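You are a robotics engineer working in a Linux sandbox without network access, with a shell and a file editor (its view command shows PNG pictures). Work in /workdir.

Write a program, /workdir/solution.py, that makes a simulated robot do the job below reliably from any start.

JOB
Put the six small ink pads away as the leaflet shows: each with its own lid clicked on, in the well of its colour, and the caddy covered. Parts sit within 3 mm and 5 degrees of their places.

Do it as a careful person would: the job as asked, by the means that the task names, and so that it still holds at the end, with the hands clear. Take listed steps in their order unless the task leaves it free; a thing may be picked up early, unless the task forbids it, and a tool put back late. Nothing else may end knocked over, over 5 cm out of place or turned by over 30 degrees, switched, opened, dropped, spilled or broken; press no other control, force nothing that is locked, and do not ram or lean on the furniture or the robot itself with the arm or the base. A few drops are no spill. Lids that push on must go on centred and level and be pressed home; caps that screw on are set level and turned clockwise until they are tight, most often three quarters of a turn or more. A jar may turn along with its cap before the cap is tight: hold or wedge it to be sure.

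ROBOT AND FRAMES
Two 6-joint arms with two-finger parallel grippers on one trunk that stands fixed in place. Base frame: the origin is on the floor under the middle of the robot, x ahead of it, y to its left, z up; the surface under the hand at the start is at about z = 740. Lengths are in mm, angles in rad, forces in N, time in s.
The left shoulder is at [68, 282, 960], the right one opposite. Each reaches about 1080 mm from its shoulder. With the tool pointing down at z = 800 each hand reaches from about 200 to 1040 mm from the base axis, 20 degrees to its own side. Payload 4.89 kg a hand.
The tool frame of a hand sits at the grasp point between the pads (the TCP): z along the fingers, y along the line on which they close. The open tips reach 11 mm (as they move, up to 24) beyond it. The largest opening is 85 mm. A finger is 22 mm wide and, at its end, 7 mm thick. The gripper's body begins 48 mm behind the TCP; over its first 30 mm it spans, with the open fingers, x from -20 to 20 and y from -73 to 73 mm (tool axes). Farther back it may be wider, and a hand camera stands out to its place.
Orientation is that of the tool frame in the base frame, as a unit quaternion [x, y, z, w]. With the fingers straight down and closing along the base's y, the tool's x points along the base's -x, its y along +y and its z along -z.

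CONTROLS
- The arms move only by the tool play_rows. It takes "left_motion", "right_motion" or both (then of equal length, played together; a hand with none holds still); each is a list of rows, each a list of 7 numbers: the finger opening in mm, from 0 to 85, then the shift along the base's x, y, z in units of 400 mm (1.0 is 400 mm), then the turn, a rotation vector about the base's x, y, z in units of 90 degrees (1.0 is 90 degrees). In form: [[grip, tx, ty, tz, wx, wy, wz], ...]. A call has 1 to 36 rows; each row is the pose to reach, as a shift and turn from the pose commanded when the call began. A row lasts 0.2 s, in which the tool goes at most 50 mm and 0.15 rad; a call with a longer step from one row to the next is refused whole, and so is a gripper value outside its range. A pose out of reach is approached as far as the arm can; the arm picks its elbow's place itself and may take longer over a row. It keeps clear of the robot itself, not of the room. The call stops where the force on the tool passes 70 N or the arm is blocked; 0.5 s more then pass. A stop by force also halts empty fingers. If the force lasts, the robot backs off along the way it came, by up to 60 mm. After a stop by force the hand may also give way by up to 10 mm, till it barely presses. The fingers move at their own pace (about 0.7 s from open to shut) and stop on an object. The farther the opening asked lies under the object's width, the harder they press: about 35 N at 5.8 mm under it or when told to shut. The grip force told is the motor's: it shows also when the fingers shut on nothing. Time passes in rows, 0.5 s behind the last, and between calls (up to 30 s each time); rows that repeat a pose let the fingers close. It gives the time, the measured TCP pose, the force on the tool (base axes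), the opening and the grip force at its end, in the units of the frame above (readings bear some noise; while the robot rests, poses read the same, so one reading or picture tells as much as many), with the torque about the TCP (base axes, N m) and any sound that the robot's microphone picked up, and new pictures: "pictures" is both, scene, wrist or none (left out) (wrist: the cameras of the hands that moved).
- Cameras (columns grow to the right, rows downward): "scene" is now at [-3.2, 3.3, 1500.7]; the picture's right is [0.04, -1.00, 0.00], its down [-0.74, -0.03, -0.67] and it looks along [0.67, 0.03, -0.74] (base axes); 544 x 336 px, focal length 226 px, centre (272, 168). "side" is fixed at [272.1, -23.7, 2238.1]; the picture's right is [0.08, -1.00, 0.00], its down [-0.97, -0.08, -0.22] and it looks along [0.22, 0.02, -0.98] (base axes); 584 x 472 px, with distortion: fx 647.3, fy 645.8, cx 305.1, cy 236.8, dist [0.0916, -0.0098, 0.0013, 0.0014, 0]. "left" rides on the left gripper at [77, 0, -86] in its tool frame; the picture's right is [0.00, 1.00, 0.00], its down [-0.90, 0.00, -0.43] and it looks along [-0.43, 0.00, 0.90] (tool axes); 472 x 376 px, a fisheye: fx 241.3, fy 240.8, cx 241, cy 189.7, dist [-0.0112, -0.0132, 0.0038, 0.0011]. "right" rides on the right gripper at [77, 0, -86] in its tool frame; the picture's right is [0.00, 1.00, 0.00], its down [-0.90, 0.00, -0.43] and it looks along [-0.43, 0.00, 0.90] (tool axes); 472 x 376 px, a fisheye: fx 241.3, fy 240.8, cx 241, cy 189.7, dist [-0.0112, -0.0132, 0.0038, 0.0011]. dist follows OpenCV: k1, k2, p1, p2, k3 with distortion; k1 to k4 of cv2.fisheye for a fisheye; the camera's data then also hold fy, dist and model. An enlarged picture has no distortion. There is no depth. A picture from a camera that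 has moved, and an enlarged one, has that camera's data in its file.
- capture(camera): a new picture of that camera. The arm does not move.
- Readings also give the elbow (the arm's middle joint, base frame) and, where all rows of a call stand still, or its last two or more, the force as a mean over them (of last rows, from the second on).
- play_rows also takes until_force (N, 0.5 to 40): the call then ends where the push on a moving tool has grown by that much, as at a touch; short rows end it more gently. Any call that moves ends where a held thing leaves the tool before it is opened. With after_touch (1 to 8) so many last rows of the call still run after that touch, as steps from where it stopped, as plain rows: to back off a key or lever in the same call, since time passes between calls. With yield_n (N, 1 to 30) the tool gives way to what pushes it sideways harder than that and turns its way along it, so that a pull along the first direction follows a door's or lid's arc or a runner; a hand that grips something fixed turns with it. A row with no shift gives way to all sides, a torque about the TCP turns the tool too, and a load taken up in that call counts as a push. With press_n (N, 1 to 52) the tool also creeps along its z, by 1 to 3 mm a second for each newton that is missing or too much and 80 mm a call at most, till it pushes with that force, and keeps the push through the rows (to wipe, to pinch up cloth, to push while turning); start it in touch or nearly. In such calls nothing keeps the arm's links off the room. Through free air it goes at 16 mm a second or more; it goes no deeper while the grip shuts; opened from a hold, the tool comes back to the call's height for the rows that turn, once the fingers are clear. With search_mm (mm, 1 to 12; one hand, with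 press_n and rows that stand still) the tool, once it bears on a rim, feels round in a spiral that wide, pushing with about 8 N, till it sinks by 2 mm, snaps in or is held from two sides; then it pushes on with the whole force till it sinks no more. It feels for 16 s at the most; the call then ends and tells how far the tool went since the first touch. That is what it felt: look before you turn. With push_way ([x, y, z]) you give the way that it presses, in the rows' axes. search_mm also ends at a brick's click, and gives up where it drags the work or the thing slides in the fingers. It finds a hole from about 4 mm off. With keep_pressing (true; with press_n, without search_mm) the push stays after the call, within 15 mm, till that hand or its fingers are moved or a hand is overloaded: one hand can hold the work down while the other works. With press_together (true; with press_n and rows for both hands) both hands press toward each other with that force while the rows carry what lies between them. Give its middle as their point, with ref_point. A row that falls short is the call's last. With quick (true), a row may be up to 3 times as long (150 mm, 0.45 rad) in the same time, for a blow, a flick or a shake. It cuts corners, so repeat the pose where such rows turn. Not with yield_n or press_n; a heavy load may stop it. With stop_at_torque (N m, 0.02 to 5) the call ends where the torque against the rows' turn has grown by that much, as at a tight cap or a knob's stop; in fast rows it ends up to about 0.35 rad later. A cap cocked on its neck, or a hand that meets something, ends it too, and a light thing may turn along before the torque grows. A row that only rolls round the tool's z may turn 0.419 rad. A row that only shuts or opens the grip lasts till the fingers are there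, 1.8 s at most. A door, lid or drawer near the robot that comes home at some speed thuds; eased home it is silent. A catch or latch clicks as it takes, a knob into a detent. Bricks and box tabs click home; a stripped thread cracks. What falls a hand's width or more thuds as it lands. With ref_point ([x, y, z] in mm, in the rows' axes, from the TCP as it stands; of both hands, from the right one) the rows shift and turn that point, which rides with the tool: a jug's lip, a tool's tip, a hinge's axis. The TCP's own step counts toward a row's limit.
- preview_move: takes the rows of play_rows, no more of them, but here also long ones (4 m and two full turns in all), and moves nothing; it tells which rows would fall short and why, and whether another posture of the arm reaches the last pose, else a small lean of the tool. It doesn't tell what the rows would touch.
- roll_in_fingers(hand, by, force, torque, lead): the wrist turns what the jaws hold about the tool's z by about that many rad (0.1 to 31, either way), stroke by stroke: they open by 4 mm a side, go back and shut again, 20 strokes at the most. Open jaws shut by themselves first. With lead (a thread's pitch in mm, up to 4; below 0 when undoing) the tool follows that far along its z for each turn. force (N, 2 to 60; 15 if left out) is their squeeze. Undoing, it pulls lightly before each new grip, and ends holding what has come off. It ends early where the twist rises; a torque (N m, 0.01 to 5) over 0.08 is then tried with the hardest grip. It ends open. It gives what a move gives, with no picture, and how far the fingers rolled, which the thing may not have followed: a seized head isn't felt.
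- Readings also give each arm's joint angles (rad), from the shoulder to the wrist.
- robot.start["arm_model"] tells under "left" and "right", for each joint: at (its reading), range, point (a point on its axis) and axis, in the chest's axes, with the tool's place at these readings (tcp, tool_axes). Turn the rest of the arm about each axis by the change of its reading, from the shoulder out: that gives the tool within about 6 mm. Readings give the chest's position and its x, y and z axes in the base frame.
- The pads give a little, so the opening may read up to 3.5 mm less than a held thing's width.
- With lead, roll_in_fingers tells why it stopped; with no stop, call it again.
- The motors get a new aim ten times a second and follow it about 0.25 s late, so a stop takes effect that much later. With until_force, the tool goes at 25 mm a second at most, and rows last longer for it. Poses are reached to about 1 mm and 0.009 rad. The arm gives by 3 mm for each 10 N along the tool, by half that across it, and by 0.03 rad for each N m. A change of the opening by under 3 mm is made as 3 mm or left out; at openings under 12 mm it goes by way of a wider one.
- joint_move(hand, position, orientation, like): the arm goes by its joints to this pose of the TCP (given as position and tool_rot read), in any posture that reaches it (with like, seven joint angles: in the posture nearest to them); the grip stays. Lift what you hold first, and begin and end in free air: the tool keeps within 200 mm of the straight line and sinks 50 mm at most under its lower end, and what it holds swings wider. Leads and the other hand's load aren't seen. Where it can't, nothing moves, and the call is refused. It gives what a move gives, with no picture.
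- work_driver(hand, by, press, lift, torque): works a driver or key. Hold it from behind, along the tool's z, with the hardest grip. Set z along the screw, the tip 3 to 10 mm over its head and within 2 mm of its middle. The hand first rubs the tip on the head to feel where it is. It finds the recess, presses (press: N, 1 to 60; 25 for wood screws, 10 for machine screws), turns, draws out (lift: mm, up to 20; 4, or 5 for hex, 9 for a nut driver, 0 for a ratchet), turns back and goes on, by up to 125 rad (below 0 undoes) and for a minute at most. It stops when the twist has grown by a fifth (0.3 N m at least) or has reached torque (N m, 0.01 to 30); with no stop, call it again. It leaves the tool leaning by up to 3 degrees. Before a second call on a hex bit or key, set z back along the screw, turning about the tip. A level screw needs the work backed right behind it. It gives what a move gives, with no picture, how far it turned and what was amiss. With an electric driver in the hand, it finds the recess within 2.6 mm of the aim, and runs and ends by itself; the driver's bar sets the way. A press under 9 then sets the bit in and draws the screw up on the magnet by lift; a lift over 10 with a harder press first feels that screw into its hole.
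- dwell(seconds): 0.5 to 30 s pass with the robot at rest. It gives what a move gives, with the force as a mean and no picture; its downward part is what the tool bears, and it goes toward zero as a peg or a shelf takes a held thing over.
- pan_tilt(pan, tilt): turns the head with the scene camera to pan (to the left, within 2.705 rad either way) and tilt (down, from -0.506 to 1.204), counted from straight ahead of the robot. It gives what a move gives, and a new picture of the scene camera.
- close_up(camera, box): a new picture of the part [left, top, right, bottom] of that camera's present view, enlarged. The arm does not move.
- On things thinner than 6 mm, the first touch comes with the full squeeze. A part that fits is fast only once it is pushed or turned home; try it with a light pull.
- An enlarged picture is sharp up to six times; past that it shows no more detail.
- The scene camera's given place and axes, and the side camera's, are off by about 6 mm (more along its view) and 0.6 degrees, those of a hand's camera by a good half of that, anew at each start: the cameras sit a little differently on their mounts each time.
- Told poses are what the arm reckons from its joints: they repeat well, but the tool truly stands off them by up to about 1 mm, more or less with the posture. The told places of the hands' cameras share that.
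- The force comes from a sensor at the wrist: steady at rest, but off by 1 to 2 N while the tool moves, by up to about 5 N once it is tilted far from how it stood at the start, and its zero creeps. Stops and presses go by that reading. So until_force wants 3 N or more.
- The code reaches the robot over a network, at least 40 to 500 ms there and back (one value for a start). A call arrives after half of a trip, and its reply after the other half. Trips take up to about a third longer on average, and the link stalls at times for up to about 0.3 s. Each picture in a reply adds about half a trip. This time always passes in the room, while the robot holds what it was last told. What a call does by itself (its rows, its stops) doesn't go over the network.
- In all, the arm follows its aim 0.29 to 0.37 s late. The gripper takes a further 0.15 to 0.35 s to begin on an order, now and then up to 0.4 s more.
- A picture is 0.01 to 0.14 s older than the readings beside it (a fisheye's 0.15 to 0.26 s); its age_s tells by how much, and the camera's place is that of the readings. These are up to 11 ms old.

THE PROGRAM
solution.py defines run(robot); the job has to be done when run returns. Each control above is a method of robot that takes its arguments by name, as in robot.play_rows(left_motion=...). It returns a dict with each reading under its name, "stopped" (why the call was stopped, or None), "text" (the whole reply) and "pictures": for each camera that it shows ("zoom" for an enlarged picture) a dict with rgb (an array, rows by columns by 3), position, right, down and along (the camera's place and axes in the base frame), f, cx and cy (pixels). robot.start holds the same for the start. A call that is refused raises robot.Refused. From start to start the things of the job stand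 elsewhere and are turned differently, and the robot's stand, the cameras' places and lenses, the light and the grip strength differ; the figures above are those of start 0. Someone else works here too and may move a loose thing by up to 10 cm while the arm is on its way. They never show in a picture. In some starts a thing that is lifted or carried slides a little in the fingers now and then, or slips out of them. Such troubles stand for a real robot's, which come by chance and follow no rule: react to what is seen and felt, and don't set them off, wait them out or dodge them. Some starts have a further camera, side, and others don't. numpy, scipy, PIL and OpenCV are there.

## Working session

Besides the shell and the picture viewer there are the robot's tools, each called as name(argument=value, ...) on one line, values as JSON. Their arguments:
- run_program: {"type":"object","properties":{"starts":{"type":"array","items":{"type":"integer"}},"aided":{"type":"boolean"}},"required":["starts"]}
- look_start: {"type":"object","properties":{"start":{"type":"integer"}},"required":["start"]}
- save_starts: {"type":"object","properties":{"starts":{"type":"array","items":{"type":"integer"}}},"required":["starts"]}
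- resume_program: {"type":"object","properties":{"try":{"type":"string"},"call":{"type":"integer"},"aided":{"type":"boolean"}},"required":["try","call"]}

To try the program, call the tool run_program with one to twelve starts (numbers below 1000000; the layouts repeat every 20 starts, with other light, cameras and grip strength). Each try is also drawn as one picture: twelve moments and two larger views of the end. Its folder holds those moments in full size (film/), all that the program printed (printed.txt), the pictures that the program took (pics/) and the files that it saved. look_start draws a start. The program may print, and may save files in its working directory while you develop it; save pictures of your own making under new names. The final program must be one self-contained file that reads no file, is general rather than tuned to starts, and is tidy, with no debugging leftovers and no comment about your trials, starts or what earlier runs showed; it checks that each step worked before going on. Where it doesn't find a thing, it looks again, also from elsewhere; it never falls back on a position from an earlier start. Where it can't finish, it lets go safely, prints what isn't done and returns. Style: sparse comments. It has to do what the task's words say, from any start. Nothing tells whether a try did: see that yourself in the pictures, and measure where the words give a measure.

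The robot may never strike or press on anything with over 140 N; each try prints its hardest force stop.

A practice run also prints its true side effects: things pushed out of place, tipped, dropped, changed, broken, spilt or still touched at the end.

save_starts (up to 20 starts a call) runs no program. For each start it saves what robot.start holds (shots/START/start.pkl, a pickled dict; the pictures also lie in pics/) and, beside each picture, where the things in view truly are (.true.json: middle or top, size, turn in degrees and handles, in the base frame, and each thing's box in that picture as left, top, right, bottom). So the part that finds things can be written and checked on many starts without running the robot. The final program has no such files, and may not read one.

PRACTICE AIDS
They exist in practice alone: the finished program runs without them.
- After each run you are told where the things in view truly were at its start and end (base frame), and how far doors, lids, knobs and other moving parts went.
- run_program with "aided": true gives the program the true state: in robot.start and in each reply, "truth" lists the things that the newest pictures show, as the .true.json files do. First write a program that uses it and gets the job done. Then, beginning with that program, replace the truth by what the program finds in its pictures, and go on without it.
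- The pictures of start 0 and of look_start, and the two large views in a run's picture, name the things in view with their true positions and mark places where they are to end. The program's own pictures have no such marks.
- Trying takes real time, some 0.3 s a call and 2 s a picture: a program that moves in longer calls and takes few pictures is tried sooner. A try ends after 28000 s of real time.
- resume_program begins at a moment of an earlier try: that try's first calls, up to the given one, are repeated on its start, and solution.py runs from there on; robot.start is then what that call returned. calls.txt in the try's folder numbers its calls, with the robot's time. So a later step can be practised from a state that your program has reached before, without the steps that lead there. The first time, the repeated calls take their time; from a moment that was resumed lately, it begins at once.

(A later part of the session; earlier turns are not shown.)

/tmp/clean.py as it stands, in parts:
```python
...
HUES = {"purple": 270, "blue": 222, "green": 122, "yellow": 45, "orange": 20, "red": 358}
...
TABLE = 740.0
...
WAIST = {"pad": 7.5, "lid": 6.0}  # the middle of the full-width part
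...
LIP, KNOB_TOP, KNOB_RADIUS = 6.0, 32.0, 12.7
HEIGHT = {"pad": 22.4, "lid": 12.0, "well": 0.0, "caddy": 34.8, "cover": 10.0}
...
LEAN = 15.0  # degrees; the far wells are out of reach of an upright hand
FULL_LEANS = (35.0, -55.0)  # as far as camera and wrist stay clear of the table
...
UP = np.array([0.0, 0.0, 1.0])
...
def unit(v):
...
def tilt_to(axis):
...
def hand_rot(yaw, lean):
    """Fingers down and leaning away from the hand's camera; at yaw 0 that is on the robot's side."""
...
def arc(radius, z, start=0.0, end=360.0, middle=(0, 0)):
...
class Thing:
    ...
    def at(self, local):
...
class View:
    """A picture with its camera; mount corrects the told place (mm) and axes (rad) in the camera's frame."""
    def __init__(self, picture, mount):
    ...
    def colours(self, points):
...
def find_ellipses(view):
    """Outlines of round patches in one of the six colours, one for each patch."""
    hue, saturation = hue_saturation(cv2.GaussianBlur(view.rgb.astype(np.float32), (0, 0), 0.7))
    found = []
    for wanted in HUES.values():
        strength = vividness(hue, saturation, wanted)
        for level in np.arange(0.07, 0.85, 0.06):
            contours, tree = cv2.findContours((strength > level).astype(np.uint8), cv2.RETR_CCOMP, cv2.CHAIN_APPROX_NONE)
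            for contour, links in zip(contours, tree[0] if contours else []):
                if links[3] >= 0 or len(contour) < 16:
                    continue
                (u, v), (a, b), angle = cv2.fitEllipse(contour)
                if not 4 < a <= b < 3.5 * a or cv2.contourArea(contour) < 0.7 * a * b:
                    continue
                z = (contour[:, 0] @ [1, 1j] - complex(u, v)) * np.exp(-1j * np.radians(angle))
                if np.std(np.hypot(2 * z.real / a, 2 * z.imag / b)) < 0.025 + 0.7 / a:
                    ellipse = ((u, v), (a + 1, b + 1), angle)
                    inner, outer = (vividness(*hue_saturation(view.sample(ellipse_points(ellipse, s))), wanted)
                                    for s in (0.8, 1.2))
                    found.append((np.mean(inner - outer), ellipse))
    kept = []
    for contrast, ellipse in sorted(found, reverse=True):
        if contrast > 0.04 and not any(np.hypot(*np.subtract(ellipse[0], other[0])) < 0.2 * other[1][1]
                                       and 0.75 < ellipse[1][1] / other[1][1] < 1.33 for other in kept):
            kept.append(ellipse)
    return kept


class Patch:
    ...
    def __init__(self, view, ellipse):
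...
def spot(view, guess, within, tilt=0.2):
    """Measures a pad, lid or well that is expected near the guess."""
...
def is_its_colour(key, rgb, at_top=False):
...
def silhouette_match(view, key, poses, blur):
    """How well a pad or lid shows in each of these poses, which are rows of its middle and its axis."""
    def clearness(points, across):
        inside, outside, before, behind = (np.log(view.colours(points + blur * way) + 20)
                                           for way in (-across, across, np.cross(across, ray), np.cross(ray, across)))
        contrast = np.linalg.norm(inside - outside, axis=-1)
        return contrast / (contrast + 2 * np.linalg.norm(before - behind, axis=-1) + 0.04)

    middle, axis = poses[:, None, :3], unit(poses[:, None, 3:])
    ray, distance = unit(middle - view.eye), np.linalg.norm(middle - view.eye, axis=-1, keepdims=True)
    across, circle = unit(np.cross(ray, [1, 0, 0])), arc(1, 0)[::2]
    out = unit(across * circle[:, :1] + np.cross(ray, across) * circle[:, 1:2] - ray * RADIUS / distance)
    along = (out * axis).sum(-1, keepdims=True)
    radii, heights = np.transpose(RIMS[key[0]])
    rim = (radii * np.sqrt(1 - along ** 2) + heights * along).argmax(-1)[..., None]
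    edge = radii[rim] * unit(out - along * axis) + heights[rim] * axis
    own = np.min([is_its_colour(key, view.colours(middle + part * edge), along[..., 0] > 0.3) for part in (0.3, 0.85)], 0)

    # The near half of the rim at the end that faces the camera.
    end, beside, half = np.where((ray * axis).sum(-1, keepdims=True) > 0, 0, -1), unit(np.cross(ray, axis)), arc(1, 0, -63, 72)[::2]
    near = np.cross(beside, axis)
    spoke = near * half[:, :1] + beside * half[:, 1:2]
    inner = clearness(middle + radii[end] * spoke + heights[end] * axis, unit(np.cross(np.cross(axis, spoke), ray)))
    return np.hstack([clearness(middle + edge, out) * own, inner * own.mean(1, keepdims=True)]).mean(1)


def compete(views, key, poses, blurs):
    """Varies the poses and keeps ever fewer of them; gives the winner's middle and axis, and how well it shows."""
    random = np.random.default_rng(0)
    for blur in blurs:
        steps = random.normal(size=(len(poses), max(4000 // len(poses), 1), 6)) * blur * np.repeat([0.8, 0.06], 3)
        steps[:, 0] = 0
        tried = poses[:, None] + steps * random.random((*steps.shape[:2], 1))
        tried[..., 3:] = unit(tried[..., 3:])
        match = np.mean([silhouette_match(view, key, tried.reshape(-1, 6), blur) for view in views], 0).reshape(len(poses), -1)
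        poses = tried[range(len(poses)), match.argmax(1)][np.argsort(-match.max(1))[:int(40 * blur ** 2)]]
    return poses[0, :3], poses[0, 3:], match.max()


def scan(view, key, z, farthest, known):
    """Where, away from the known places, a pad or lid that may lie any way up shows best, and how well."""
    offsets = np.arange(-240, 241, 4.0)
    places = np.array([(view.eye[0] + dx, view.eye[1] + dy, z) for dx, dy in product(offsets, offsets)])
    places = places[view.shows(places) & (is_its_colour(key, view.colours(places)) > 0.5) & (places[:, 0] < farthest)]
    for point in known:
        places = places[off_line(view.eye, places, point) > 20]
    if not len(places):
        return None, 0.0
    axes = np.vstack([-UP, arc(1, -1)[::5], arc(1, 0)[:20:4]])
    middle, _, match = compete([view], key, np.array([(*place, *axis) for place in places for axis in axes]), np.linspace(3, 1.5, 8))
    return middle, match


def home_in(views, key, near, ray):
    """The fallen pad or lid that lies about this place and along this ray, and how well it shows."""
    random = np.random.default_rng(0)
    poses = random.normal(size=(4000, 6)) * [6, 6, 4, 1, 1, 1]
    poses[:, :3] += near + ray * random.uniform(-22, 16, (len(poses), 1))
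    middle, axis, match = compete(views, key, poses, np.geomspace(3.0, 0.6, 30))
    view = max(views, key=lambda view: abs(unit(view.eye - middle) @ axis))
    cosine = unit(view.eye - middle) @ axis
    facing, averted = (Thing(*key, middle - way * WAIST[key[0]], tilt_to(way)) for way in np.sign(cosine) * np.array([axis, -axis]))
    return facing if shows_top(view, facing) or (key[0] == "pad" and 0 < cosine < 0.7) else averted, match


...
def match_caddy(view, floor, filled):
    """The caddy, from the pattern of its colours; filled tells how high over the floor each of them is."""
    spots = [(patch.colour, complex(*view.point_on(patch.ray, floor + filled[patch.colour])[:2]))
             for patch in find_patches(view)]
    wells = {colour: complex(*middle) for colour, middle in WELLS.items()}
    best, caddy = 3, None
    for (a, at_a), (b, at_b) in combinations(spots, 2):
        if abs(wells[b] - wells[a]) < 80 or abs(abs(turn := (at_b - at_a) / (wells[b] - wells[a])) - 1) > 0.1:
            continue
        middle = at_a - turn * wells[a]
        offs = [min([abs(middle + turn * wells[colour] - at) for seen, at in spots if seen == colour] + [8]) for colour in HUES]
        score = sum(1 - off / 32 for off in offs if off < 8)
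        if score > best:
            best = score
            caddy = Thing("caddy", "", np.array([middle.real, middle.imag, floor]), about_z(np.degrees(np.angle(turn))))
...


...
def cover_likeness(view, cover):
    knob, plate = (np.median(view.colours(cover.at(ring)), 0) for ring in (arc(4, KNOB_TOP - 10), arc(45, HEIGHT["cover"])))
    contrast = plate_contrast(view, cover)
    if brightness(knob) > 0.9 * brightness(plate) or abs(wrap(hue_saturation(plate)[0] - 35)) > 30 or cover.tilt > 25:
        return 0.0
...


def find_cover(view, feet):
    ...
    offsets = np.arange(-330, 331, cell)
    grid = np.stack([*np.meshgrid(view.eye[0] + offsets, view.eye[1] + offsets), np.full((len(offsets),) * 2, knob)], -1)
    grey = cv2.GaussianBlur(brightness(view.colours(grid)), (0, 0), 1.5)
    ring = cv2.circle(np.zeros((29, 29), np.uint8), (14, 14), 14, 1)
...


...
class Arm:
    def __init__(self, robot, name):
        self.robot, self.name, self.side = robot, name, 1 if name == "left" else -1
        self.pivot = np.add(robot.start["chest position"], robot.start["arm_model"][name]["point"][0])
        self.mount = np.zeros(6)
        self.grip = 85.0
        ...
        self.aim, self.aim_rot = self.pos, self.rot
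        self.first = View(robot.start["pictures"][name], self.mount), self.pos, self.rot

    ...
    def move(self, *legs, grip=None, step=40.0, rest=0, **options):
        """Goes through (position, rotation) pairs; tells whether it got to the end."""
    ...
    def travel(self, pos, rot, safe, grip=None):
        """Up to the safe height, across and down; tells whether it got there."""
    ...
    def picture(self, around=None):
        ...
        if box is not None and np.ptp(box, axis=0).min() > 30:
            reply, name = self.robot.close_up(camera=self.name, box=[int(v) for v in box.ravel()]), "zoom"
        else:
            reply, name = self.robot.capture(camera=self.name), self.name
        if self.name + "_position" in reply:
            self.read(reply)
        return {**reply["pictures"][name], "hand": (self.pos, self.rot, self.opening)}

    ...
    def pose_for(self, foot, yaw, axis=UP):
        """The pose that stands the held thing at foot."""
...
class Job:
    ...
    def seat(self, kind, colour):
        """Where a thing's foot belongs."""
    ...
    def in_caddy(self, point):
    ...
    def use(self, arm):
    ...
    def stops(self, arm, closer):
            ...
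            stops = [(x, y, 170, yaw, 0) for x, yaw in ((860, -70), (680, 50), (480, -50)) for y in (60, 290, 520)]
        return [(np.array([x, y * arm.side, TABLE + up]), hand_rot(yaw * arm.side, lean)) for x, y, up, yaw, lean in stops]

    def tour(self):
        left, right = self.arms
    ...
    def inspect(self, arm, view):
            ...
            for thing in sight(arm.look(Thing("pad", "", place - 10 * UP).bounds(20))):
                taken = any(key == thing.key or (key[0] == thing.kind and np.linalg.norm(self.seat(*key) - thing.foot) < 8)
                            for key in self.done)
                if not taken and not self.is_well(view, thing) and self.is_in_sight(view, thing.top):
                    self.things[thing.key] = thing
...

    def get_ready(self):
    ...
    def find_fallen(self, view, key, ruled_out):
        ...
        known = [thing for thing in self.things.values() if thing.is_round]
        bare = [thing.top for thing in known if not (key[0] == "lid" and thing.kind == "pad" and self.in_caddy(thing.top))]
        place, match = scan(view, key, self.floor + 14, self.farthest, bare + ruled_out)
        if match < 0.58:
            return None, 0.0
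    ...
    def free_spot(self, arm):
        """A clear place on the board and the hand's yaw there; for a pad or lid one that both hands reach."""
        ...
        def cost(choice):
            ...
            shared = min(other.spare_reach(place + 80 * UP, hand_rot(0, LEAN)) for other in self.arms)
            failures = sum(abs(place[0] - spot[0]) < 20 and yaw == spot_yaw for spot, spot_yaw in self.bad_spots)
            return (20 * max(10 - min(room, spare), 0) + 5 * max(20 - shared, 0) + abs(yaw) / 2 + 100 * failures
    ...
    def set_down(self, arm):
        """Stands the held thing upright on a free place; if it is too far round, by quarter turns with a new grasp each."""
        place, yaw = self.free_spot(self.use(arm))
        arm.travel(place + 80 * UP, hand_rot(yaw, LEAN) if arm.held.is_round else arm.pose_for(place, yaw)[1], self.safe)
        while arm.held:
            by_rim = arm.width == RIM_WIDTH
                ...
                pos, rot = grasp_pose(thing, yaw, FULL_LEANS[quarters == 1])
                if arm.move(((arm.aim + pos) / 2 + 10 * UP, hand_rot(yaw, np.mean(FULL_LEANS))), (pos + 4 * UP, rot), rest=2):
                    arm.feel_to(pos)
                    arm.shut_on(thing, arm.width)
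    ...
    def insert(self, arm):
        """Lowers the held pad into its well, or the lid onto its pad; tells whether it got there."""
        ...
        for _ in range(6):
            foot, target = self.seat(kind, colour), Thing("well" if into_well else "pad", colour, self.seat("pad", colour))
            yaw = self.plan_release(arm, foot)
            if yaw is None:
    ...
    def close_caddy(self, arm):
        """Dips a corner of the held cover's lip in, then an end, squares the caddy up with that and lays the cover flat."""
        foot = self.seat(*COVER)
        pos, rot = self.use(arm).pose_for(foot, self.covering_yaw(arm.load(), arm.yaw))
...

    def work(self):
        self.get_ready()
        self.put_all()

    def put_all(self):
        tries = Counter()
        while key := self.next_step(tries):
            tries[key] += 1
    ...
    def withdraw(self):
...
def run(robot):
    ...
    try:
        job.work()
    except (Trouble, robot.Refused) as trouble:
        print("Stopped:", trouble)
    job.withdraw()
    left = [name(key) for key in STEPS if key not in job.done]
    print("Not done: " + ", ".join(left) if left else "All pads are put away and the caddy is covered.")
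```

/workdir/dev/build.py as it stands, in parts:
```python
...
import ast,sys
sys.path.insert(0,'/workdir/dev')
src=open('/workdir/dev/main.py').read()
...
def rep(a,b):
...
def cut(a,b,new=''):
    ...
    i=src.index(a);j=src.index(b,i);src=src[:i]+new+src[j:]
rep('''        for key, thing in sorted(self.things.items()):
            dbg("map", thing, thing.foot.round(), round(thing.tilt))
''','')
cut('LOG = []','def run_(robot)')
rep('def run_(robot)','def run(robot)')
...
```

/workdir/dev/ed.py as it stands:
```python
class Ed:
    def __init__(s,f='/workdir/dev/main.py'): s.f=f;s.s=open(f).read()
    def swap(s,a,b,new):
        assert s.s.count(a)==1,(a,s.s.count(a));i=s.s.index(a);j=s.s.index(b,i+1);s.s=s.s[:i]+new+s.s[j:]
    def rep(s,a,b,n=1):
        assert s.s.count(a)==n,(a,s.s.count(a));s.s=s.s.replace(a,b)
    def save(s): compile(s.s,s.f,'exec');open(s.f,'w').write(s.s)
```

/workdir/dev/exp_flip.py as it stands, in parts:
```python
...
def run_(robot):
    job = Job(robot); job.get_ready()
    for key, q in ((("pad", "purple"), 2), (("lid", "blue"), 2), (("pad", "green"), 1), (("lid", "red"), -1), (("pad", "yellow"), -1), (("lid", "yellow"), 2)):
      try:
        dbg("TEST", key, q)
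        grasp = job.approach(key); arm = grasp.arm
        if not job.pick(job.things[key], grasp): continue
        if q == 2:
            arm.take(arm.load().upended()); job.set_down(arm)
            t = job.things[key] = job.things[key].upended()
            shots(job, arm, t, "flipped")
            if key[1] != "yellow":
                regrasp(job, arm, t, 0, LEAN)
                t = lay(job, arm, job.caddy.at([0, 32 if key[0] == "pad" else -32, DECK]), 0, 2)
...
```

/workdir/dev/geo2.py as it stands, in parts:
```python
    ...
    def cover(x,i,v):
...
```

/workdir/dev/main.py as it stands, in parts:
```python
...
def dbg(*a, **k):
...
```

```bash
cd /workdir; cat > /tmp/e.py <<'E'
import sys;sys.path.insert(0,'/workdir/dev')
from ed import Ed
e=Ed()
e.rep('''    def __init__(self, robot, name):
        self.robot, self.name, self.side = robot, name, 1 if name == "left" else -1
        self.pivot = np.add(robot.start["chest position"], robot.start["arm_model"][name]["point"][0])
''','''    def __init__(self, robot, hand):
        self.robot, self.name, self.side = robot, hand, 1 if hand == "left" else -1
        self.pivot = np.add(robot.start["chest position"], robot.start["arm_model"][hand]["point"][0])
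''')
e.rep('View(robot.start["pictures"][name], self.mount)','View(robot.start["pictures"][hand], self.mount)')
e.rep('reply, name = self.robot.close_up','reply, camera = self.robot.close_up')
e.rep('reply, name = self.robot.capture','reply, camera = self.robot.capture')
e.rep('reply["pictures"][name]','reply["pictures"][camera]')
e.rep('sum(abs(place[0] - spot[0]) < 20 and yaw == spot_yaw for spot, spot_yaw in self.bad_spots)','sum(abs(place[0] - bad[0]) < 20 and yaw == bad_yaw for bad, bad_yaw in self.bad_spots)')
e.rep('''            contours, tree = cv2.findContours((strength > level).astype(np.uint8), cv2.RETR_CCOMP, cv2.CHAIN_APPROX_NONE)
''','''            mask = (strength > level).astype(np.uint8)
            contours, tree = cv2.findContours(mask, cv2.RETR_CCOMP, cv2.CHAIN_APPROX_NONE)
''')
e.rep('''    own = np.min([is_its_colour(key, view.colours(middle + part * edge), along[..., 0] > 0.3) for part in (0.3, 0.85)], 0)
''','''    at_top = along[..., 0] > 0.3
    own = np.min([is_its_colour(key, view.colours(middle + part * edge), at_top) for part in (0.3, 0.85)], 0)
''')
e.rep('''    end, beside, half = np.where((ray * axis).sum(-1, keepdims=True) > 0, 0, -1), unit(np.cross(ray, axis)), arc(1, 0, -63, 72)[::2]
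''','''    end = np.where((ray * axis).sum(-1, keepdims=True) > 0, 0, -1)
    beside, half = unit(np.cross(ray, axis)), arc(1, 0, -63, 72)[::2]
''')
e.rep('''        match = np.mean([silhouette_match(view, key, tried.reshape(-1, 6), blur) for view in views], 0).reshape(len(poses), -1)
''','''        match = np.mean([silhouette_match(view, key, tried.reshape(-1, 6), blur) for view in views], 0)
        match = match.reshape(len(poses), -1)
''')
e.rep('''    middle, _, match = compete([view], key, np.array([(*place, *axis) for place in places for axis in axes]), np.linspace(3, 1.5, 8))
''','''    poses = np.array([(*place, *axis) for place in places for axis in axes])
    middle, _, match = compete([view], key, poses, np.linspace(3, 1.5, 8))
''')
e.rep('''    facing, averted = (Thing(*key, middle - way * WAIST[key[0]], tilt_to(way)) for way in np.sign(cosine) * np.array([axis, -axis]))
''','''    facing, averted = (Thing(*key, middle - way * WAIST[key[0]], tilt_to(way))
                       for way in np.sign(cosine) * np.array([axis, -axis]))
''')
e.rep('''        offs = [min([abs(middle + turn * wells[colour] - at) for seen, at in spots if seen == colour] + [8]) for colour in HUES]
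''','''        offs = [min([abs(middle + turn * wells[colour] - at) for seen, at in spots if seen == colour] + [8])
                for colour in HUES]
''')
e.rep('''    knob, plate = (np.median(view.colours(cover.at(ring)), 0) for ring in (arc(4, KNOB_TOP - 10), arc(45, HEIGHT["cover"])))
''','''    knob, plate = (np.median(view.colours(cover.at(ring)), 0)
                   for ring in (arc(4, KNOB_TOP - 10), arc(45, HEIGHT["cover"])))
''')
e.rep('''    grid = np.stack([*np.meshgrid(view.eye[0] + offsets, view.eye[1] + offsets), np.full((len(offsets),) * 2, knob)], -1)
''','''    x, y = np.meshgrid(view.eye[0] + offsets, view.eye[1] + offsets)
    grid = np.stack([x, y, np.full_like(x, knob)], -1)
''')
e.rep('''        return [(np.array([x, y * arm.side, TABLE + up]), hand_rot(yaw * arm.side, lean)) for x, y, up, yaw, lean in stops]
''','''        return [(np.array([x, y * arm.side, TABLE + up]), hand_rot(yaw * arm.side, lean))
                for x, y, up, yaw, lean in stops]
''')
e.rep('''                taken = any(key == thing.key or (key[0] == thing.kind and np.linalg.norm(self.seat(*key) - thing.foot) < 8)
                            for key in self.done)
''','''                taken = thing.key in self.done or any(np.linalg.norm(self.seat(*key) - thing.foot) < 8
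                                                      for key in self.done if key[0] == thing.kind)
''')
e.rep('''        bare = [thing.top for thing in known if not (key[0] == "lid" and thing.kind == "pad" and self.in_caddy(thing.top))]
''','''        bare = [thing.top for thing in known
                if not (key[0] == "lid" and thing.kind == "pad" and self.in_caddy(thing.top))]
''')
e.rep('''        """Stands the held thing upright on a free place; if it is too far round, by quarter turns with a new grasp each."""
        place, yaw = self.free_spot(self.use(arm))
        arm.travel(place + 80 * UP, hand_rot(yaw, LEAN) if arm.held.is_round else arm.pose_for(place, yaw)[1], self.safe)
''','''        """Stands the held thing upright on a free place; if need be by quarter turns with a new grasp each."""
        place, yaw = self.free_spot(self.use(arm))
        rot = hand_rot(yaw, LEAN) if arm.held.is_round else arm.pose_for(place, yaw)[1]
        arm.travel(place + 80 * UP, rot, self.safe)
''')
e.rep('''                if arm.move(((arm.aim + pos) / 2 + 10 * UP, hand_rot(yaw, np.mean(FULL_LEANS))), (pos + 4 * UP, rot), rest=2):
''','''                halfway = (arm.aim + pos) / 2 + 10 * UP, hand_rot(yaw, np.mean(FULL_LEANS))
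                if arm.move(halfway, (pos + 4 * UP, rot), rest=2):
''')
e.rep('''            foot, target = self.seat(kind, colour), Thing("well" if into_well else "pad", colour, self.seat("pad", colour))
''','''            foot = self.seat(kind, colour)
            target = Thing("well" if into_well else "pad", colour, self.seat("pad", colour))
''')
e.rep('''        """Dips a corner of the held cover's lip in, then an end, squares the caddy up with that and lays the cover flat."""
''','''        """Dips a corner of the held cover's lip in, then an end, squares the caddy up and lays the cover flat."""
''')
e.rep('''    def work(self):
        self.get_ready()
        for key, thing in sorted(self.things.items()):
            dbg("map", thing, thing.foot.round(), round(thing.tilt))
        self.put_all()

''','')
e.rep('''    try:
        job.work()
    except (Trouble, robot.Refused) as trouble:
        print("Stopped:", trouble)
    job.withdraw()
''','''    try:
        job.get_ready()
        dbg("\\n".join(f"map {t} {t.foot.round()} {t.tilt:.0f}" for _, t in sorted(job.things.items())))
        job.put_all()
    except (Trouble, robot.Refused) as trouble:
        print("Stopped:", trouble)
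    try:
        job.withdraw()
    except robot.Refused as refusal:
        print("The hands aren't clear:", refusal)
''')
e.save()
b=Ed('/workdir/dev/build.py')
b.swap("rep('''        for key, thing in sorted","cut('LOG = []'",'')
b.save()
E
python3 /tmp/e.py; python3 dev/build.py /tmp/clean.py; awk 'length>120{print NR": "length}' /tmp/clean.py; sed -n '/^class Job/,$p' /tmp/clean.py | sed -n '1,5p;95,150p'; tail -130 /tmp/clean.py
```

```text
1471 lines
class Job:
    def __init__(self, robot):
        self.arms = [Arm(robot, "left"), Arm(robot, "right")]
        self.active = None
        self.floor = TABLE + 14
        for pose in poses + self.stops(arm, False) + self.stops(arm, True):
            self.go_look(arm, *pose)
            view = arm.look()
            guess = self.match_caddy(view)
            if guess:
                caddy, share = fit(view, guess, (4, 2, 1, 1), height=4, tilt=0.005, empty=empty)
                if share > 0.5:
                    self.set_caddy(caddy)
                    return
        raise Trouble("the caddy isn't to be seen")

    def calibrate(self, arm):
        """Finds out how the hand's camera sits; gives the pictures and the caddy as they show it."""
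        for _ in range(4):
            pictures = []
            for back, up, yaw, lean in ((60, 130, 0, 25), (0, 90, 0, LEAN), (25, 125, 65 * arm.side, 0),
                                        (25, 125, -65 * arm.side, 0), (40, 150, 0, -5)):
                self.go_look(arm, self.caddy.foot + [-back, 0, up], hand_rot(yaw, lean))
                pictures.append(arm.picture(self.caddy.bounds(0)))
            mount, caddy, share = calibrate(pictures, self.match_caddy(View(pictures[-1], arm.mount)) or self.caddy)
            if share > 0.55:
                arm.mount = mount
                self.set_caddy(caddy)
                return pictures, caddy
            self.find_caddy(arm)
        raise Trouble("the caddy isn't to be seen clearly")

    def is_in_sight(self, view, place):
        """Near enough to tell a pad from a well, and not on the leaflet."""
        return np.linalg.norm(place - view.eye) < (270 if self.in_caddy(place) else 480) and place[0] < self.farthest

    def inspect(self, arm, view):
        """Maps the cover, and each patch of colour that the map doesn't explain, from an enlarged picture."""
        checked = []
        for patch in find_patches(view):
            place = view.point_on(patch.ray, self.floor + 10)
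            distance = np.linalg.norm(place - view.eye)
            known = checked + [thing.top for thing in self.things.values()]
            if (not self.is_in_sight(view, place) or not 6 < patch.size * distance < 27
                    or any(off_line(view.eye, place, top) < 14 for top in known)):
                continue
            checked.append(place)
            for thing in sight(arm.look(Thing("pad", "", place - 10 * UP).bounds(20))):
                taken = thing.key in self.done or any(np.linalg.norm(self.seat(*key) - thing.foot) < 8
                                                      for key in self.done if key[0] == thing.kind)
                if not taken and not self.is_well(view, thing) and self.is_in_sight(view, thing.top):
                    self.things[thing.key] = thing
        if COVER not in self.things:
            cover, likeness = find_cover(view, self.floor + np.array([-BOTTOM, 12, 28]))
            if likeness > 0.6:
                self.things[COVER] = cover

    def get_ready(self):
        self.park(self.arms[1])
        self.find_caddy(self.arms[0])
        self.front, self.farthest = self.caddy.foot[:2] - [160, 0], self.caddy.foot[0] + LEAFLET

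    def check_lids(self, arm):
        """Tells whether all lids are seen in their places."""
        self.find_caddy(arm)
        view = arm.look(self.caddy.bounds(0))
        for colour in HUES:
            lid, share = fit(view, self.things["lid", colour], (2.0, 1.0, 0.5), height=1, tilt=0.02)
            if share < 0.5 or not self.is_seated(lid):
                self.done.discard(lid.key)
        return self.done.issuperset(STEPS[:-1])

    def put_cover(self):
        """Puts the cover on; tells whether it is seen in its place."""
        if COVER not in self.things:
            self.search(COVER)
        in_the_way = apart(self.things[COVER].foot, self.caddy.foot) < 180
        if not in_the_way and not self.check_lids(self.plan_grasp(self.things[COVER]).arm):
            return False
        grasp = self.approach(COVER)
        arm = grasp.arm
        if not self.pick(self.things[COVER], grasp):
            return False
        if in_the_way or not self.close_caddy(arm):
            self.set_down(arm)
            return False
        self.things[COVER] = arm.load()
        arm.let_go()
        cover = self.measure(arm, self.things[COVER])
        if cover is None:
            return False
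        self.things[COVER] = cover
        return self.is_seated(cover)

    def sight_cover(self, arm):
        """Notes how the cover has turned in the fingers, and where it has slid to along them, if that is clear."""
        view, load, across = arm.look(), arm.load(), arm.rot.apply([0, 1, 0])
        seen, share = fit(view, load, (12, 6, 3, 1.5, 1), height=2, tilt=0.05)
        centred = replace(seen, foot=seen.foot - across * ((seen.foot - load.foot) @ across))
        seen, share = fit(view, centred, (3, 1.5, 1), aside=0.1, height=0.1, tilt=0.05)
        if share > 0.5:
            arm.take(seen if np.linalg.norm(seen.foot - load.foot) > 2.5 else replace(seen, foot=load.foot))

    def close_caddy(self, arm):
        """Dips a corner of the held cover's lip in, then an end, squares the caddy up and lays the cover flat."""
        foot = self.seat(*COVER)
        pos, rot = self.use(arm).pose_for(foot, self.covering_yaw(arm.load(), arm.yaw))
        arm.travel(pos + rot.apply([25, 0, 0]) + 40 * UP, rot, self.safe + 10)
        self.sight_cover(arm)
        pos, rot = arm.pose_for(foot, self.covering_yaw(arm.load(), arm.yaw))
        self.side = -self.side  # or the caddy would creep away
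        signs = np.array([-1 if abs(self.caddy.yaw) < 90 else 1, self.side])

        def outward(xy):
            return self.caddy.rot.apply([*(signs * xy), 0])

        def pose(shift, slope, height=1.2):
            corner, tilt = foot + outward(HALF_BOX - WALL), tilt_to(unit(UP + outward(slope)))
            return corner + tilt.apply(pos - corner) + outward(shift) + height * UP, tilt * rot

        cornerwise, endwise, flat = (0.045, 0.07), (0, 0.07), (0, 0)
        arm.move(pose((-5, -5), cornerwise, 30), pose((-5, -5), cornerwise, 12), step=15.0)
        dipped = not arm.feel_to(pose((-5, -5), cornerwise)[0])
        if dipped:
            arm.move(pose((2.5, -4), cornerwise), pose((2.5, -4), endwise), step=1.5)
            arm.move(pose((0, -2), endwise), pose((0, 6), endwise), step=1.5)
            arm.move(pose((0, 5.6), flat), step=1.0)
            touched = arm.feel_to(pose((0, 5.6), flat, -5)[0])
            if touched and abs(arm.load().foot[2] - foot[2]) < 2.5:
                self.set_caddy(replace(self.caddy, foot=arm.load().foot))
                return True
        arm.shift(HOVER * UP)
        return False

    def attempt(self, key):
        try:
            return self.put_cover() if key == COVER else self.put_part(key)
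        except Dropped:
            print(f"{name(key)}: slipped out of the fingers")
            arm = self.active
            self.forget(key)
            self.last_seen[key] = arm.pos
            arm.shift(max(self.safe - arm.aim[2], 0) * UP)
            return False

    def next_step(self, tries):
        for key in STEPS:
            needs = STEPS[:-1] if key == COVER else [("pad", key[1])] if key[0] == "lid" else []
            if key not in self.done and tries[key] < 12 and self.done.issuperset(needs):
                return key
        return None

    def put_all(self):
        tries = Counter()
        while key := self.next_step(tries):
            tries[key] += 1
            try:
                if self.attempt(key):
                    self.done.add(key)
                    self.snagged = []
            except Trouble as trouble:
                print(f"{name(key)}: {trouble}")
                tries[key] += 5
                self.free_hands()
                self.forget(key)

    def free_hands(self):
        for arm in self.arms:
            if arm.held:
                with suppress(Dropped):
                    self.set_down(arm)

    def withdraw(self):
        self.free_hands()
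        for arm in self.arms:
            self.park(arm)


def run(robot):
    job = Job(robot)
    try:
        job.get_ready()
        job.put_all()
    except (Trouble, robot.Refused) as trouble:
        print("Stopped:", trouble)
    try:
        job.withdraw()
    except robot.Refused as refusal:
        print("The hands aren't clear:", refusal)
    left = [name(key) for key in STEPS if key not in job.done]
    print("Not done: " + ", ".join(left) if left else "All pads are put away and the caddy is covered.")
```

```bash
cd /workdir; python3 dev/build.py; cp dev/main.py dev/main_v11.py; cp solution.py dev/clean_v11.py; python3 -c "import solution; print('ok')"; grep -n -E "truth|open\(|pickle|dbg|time\.sleep" solution.py; rm -rf __pycache__
```

```text
1471 lines
ok
```

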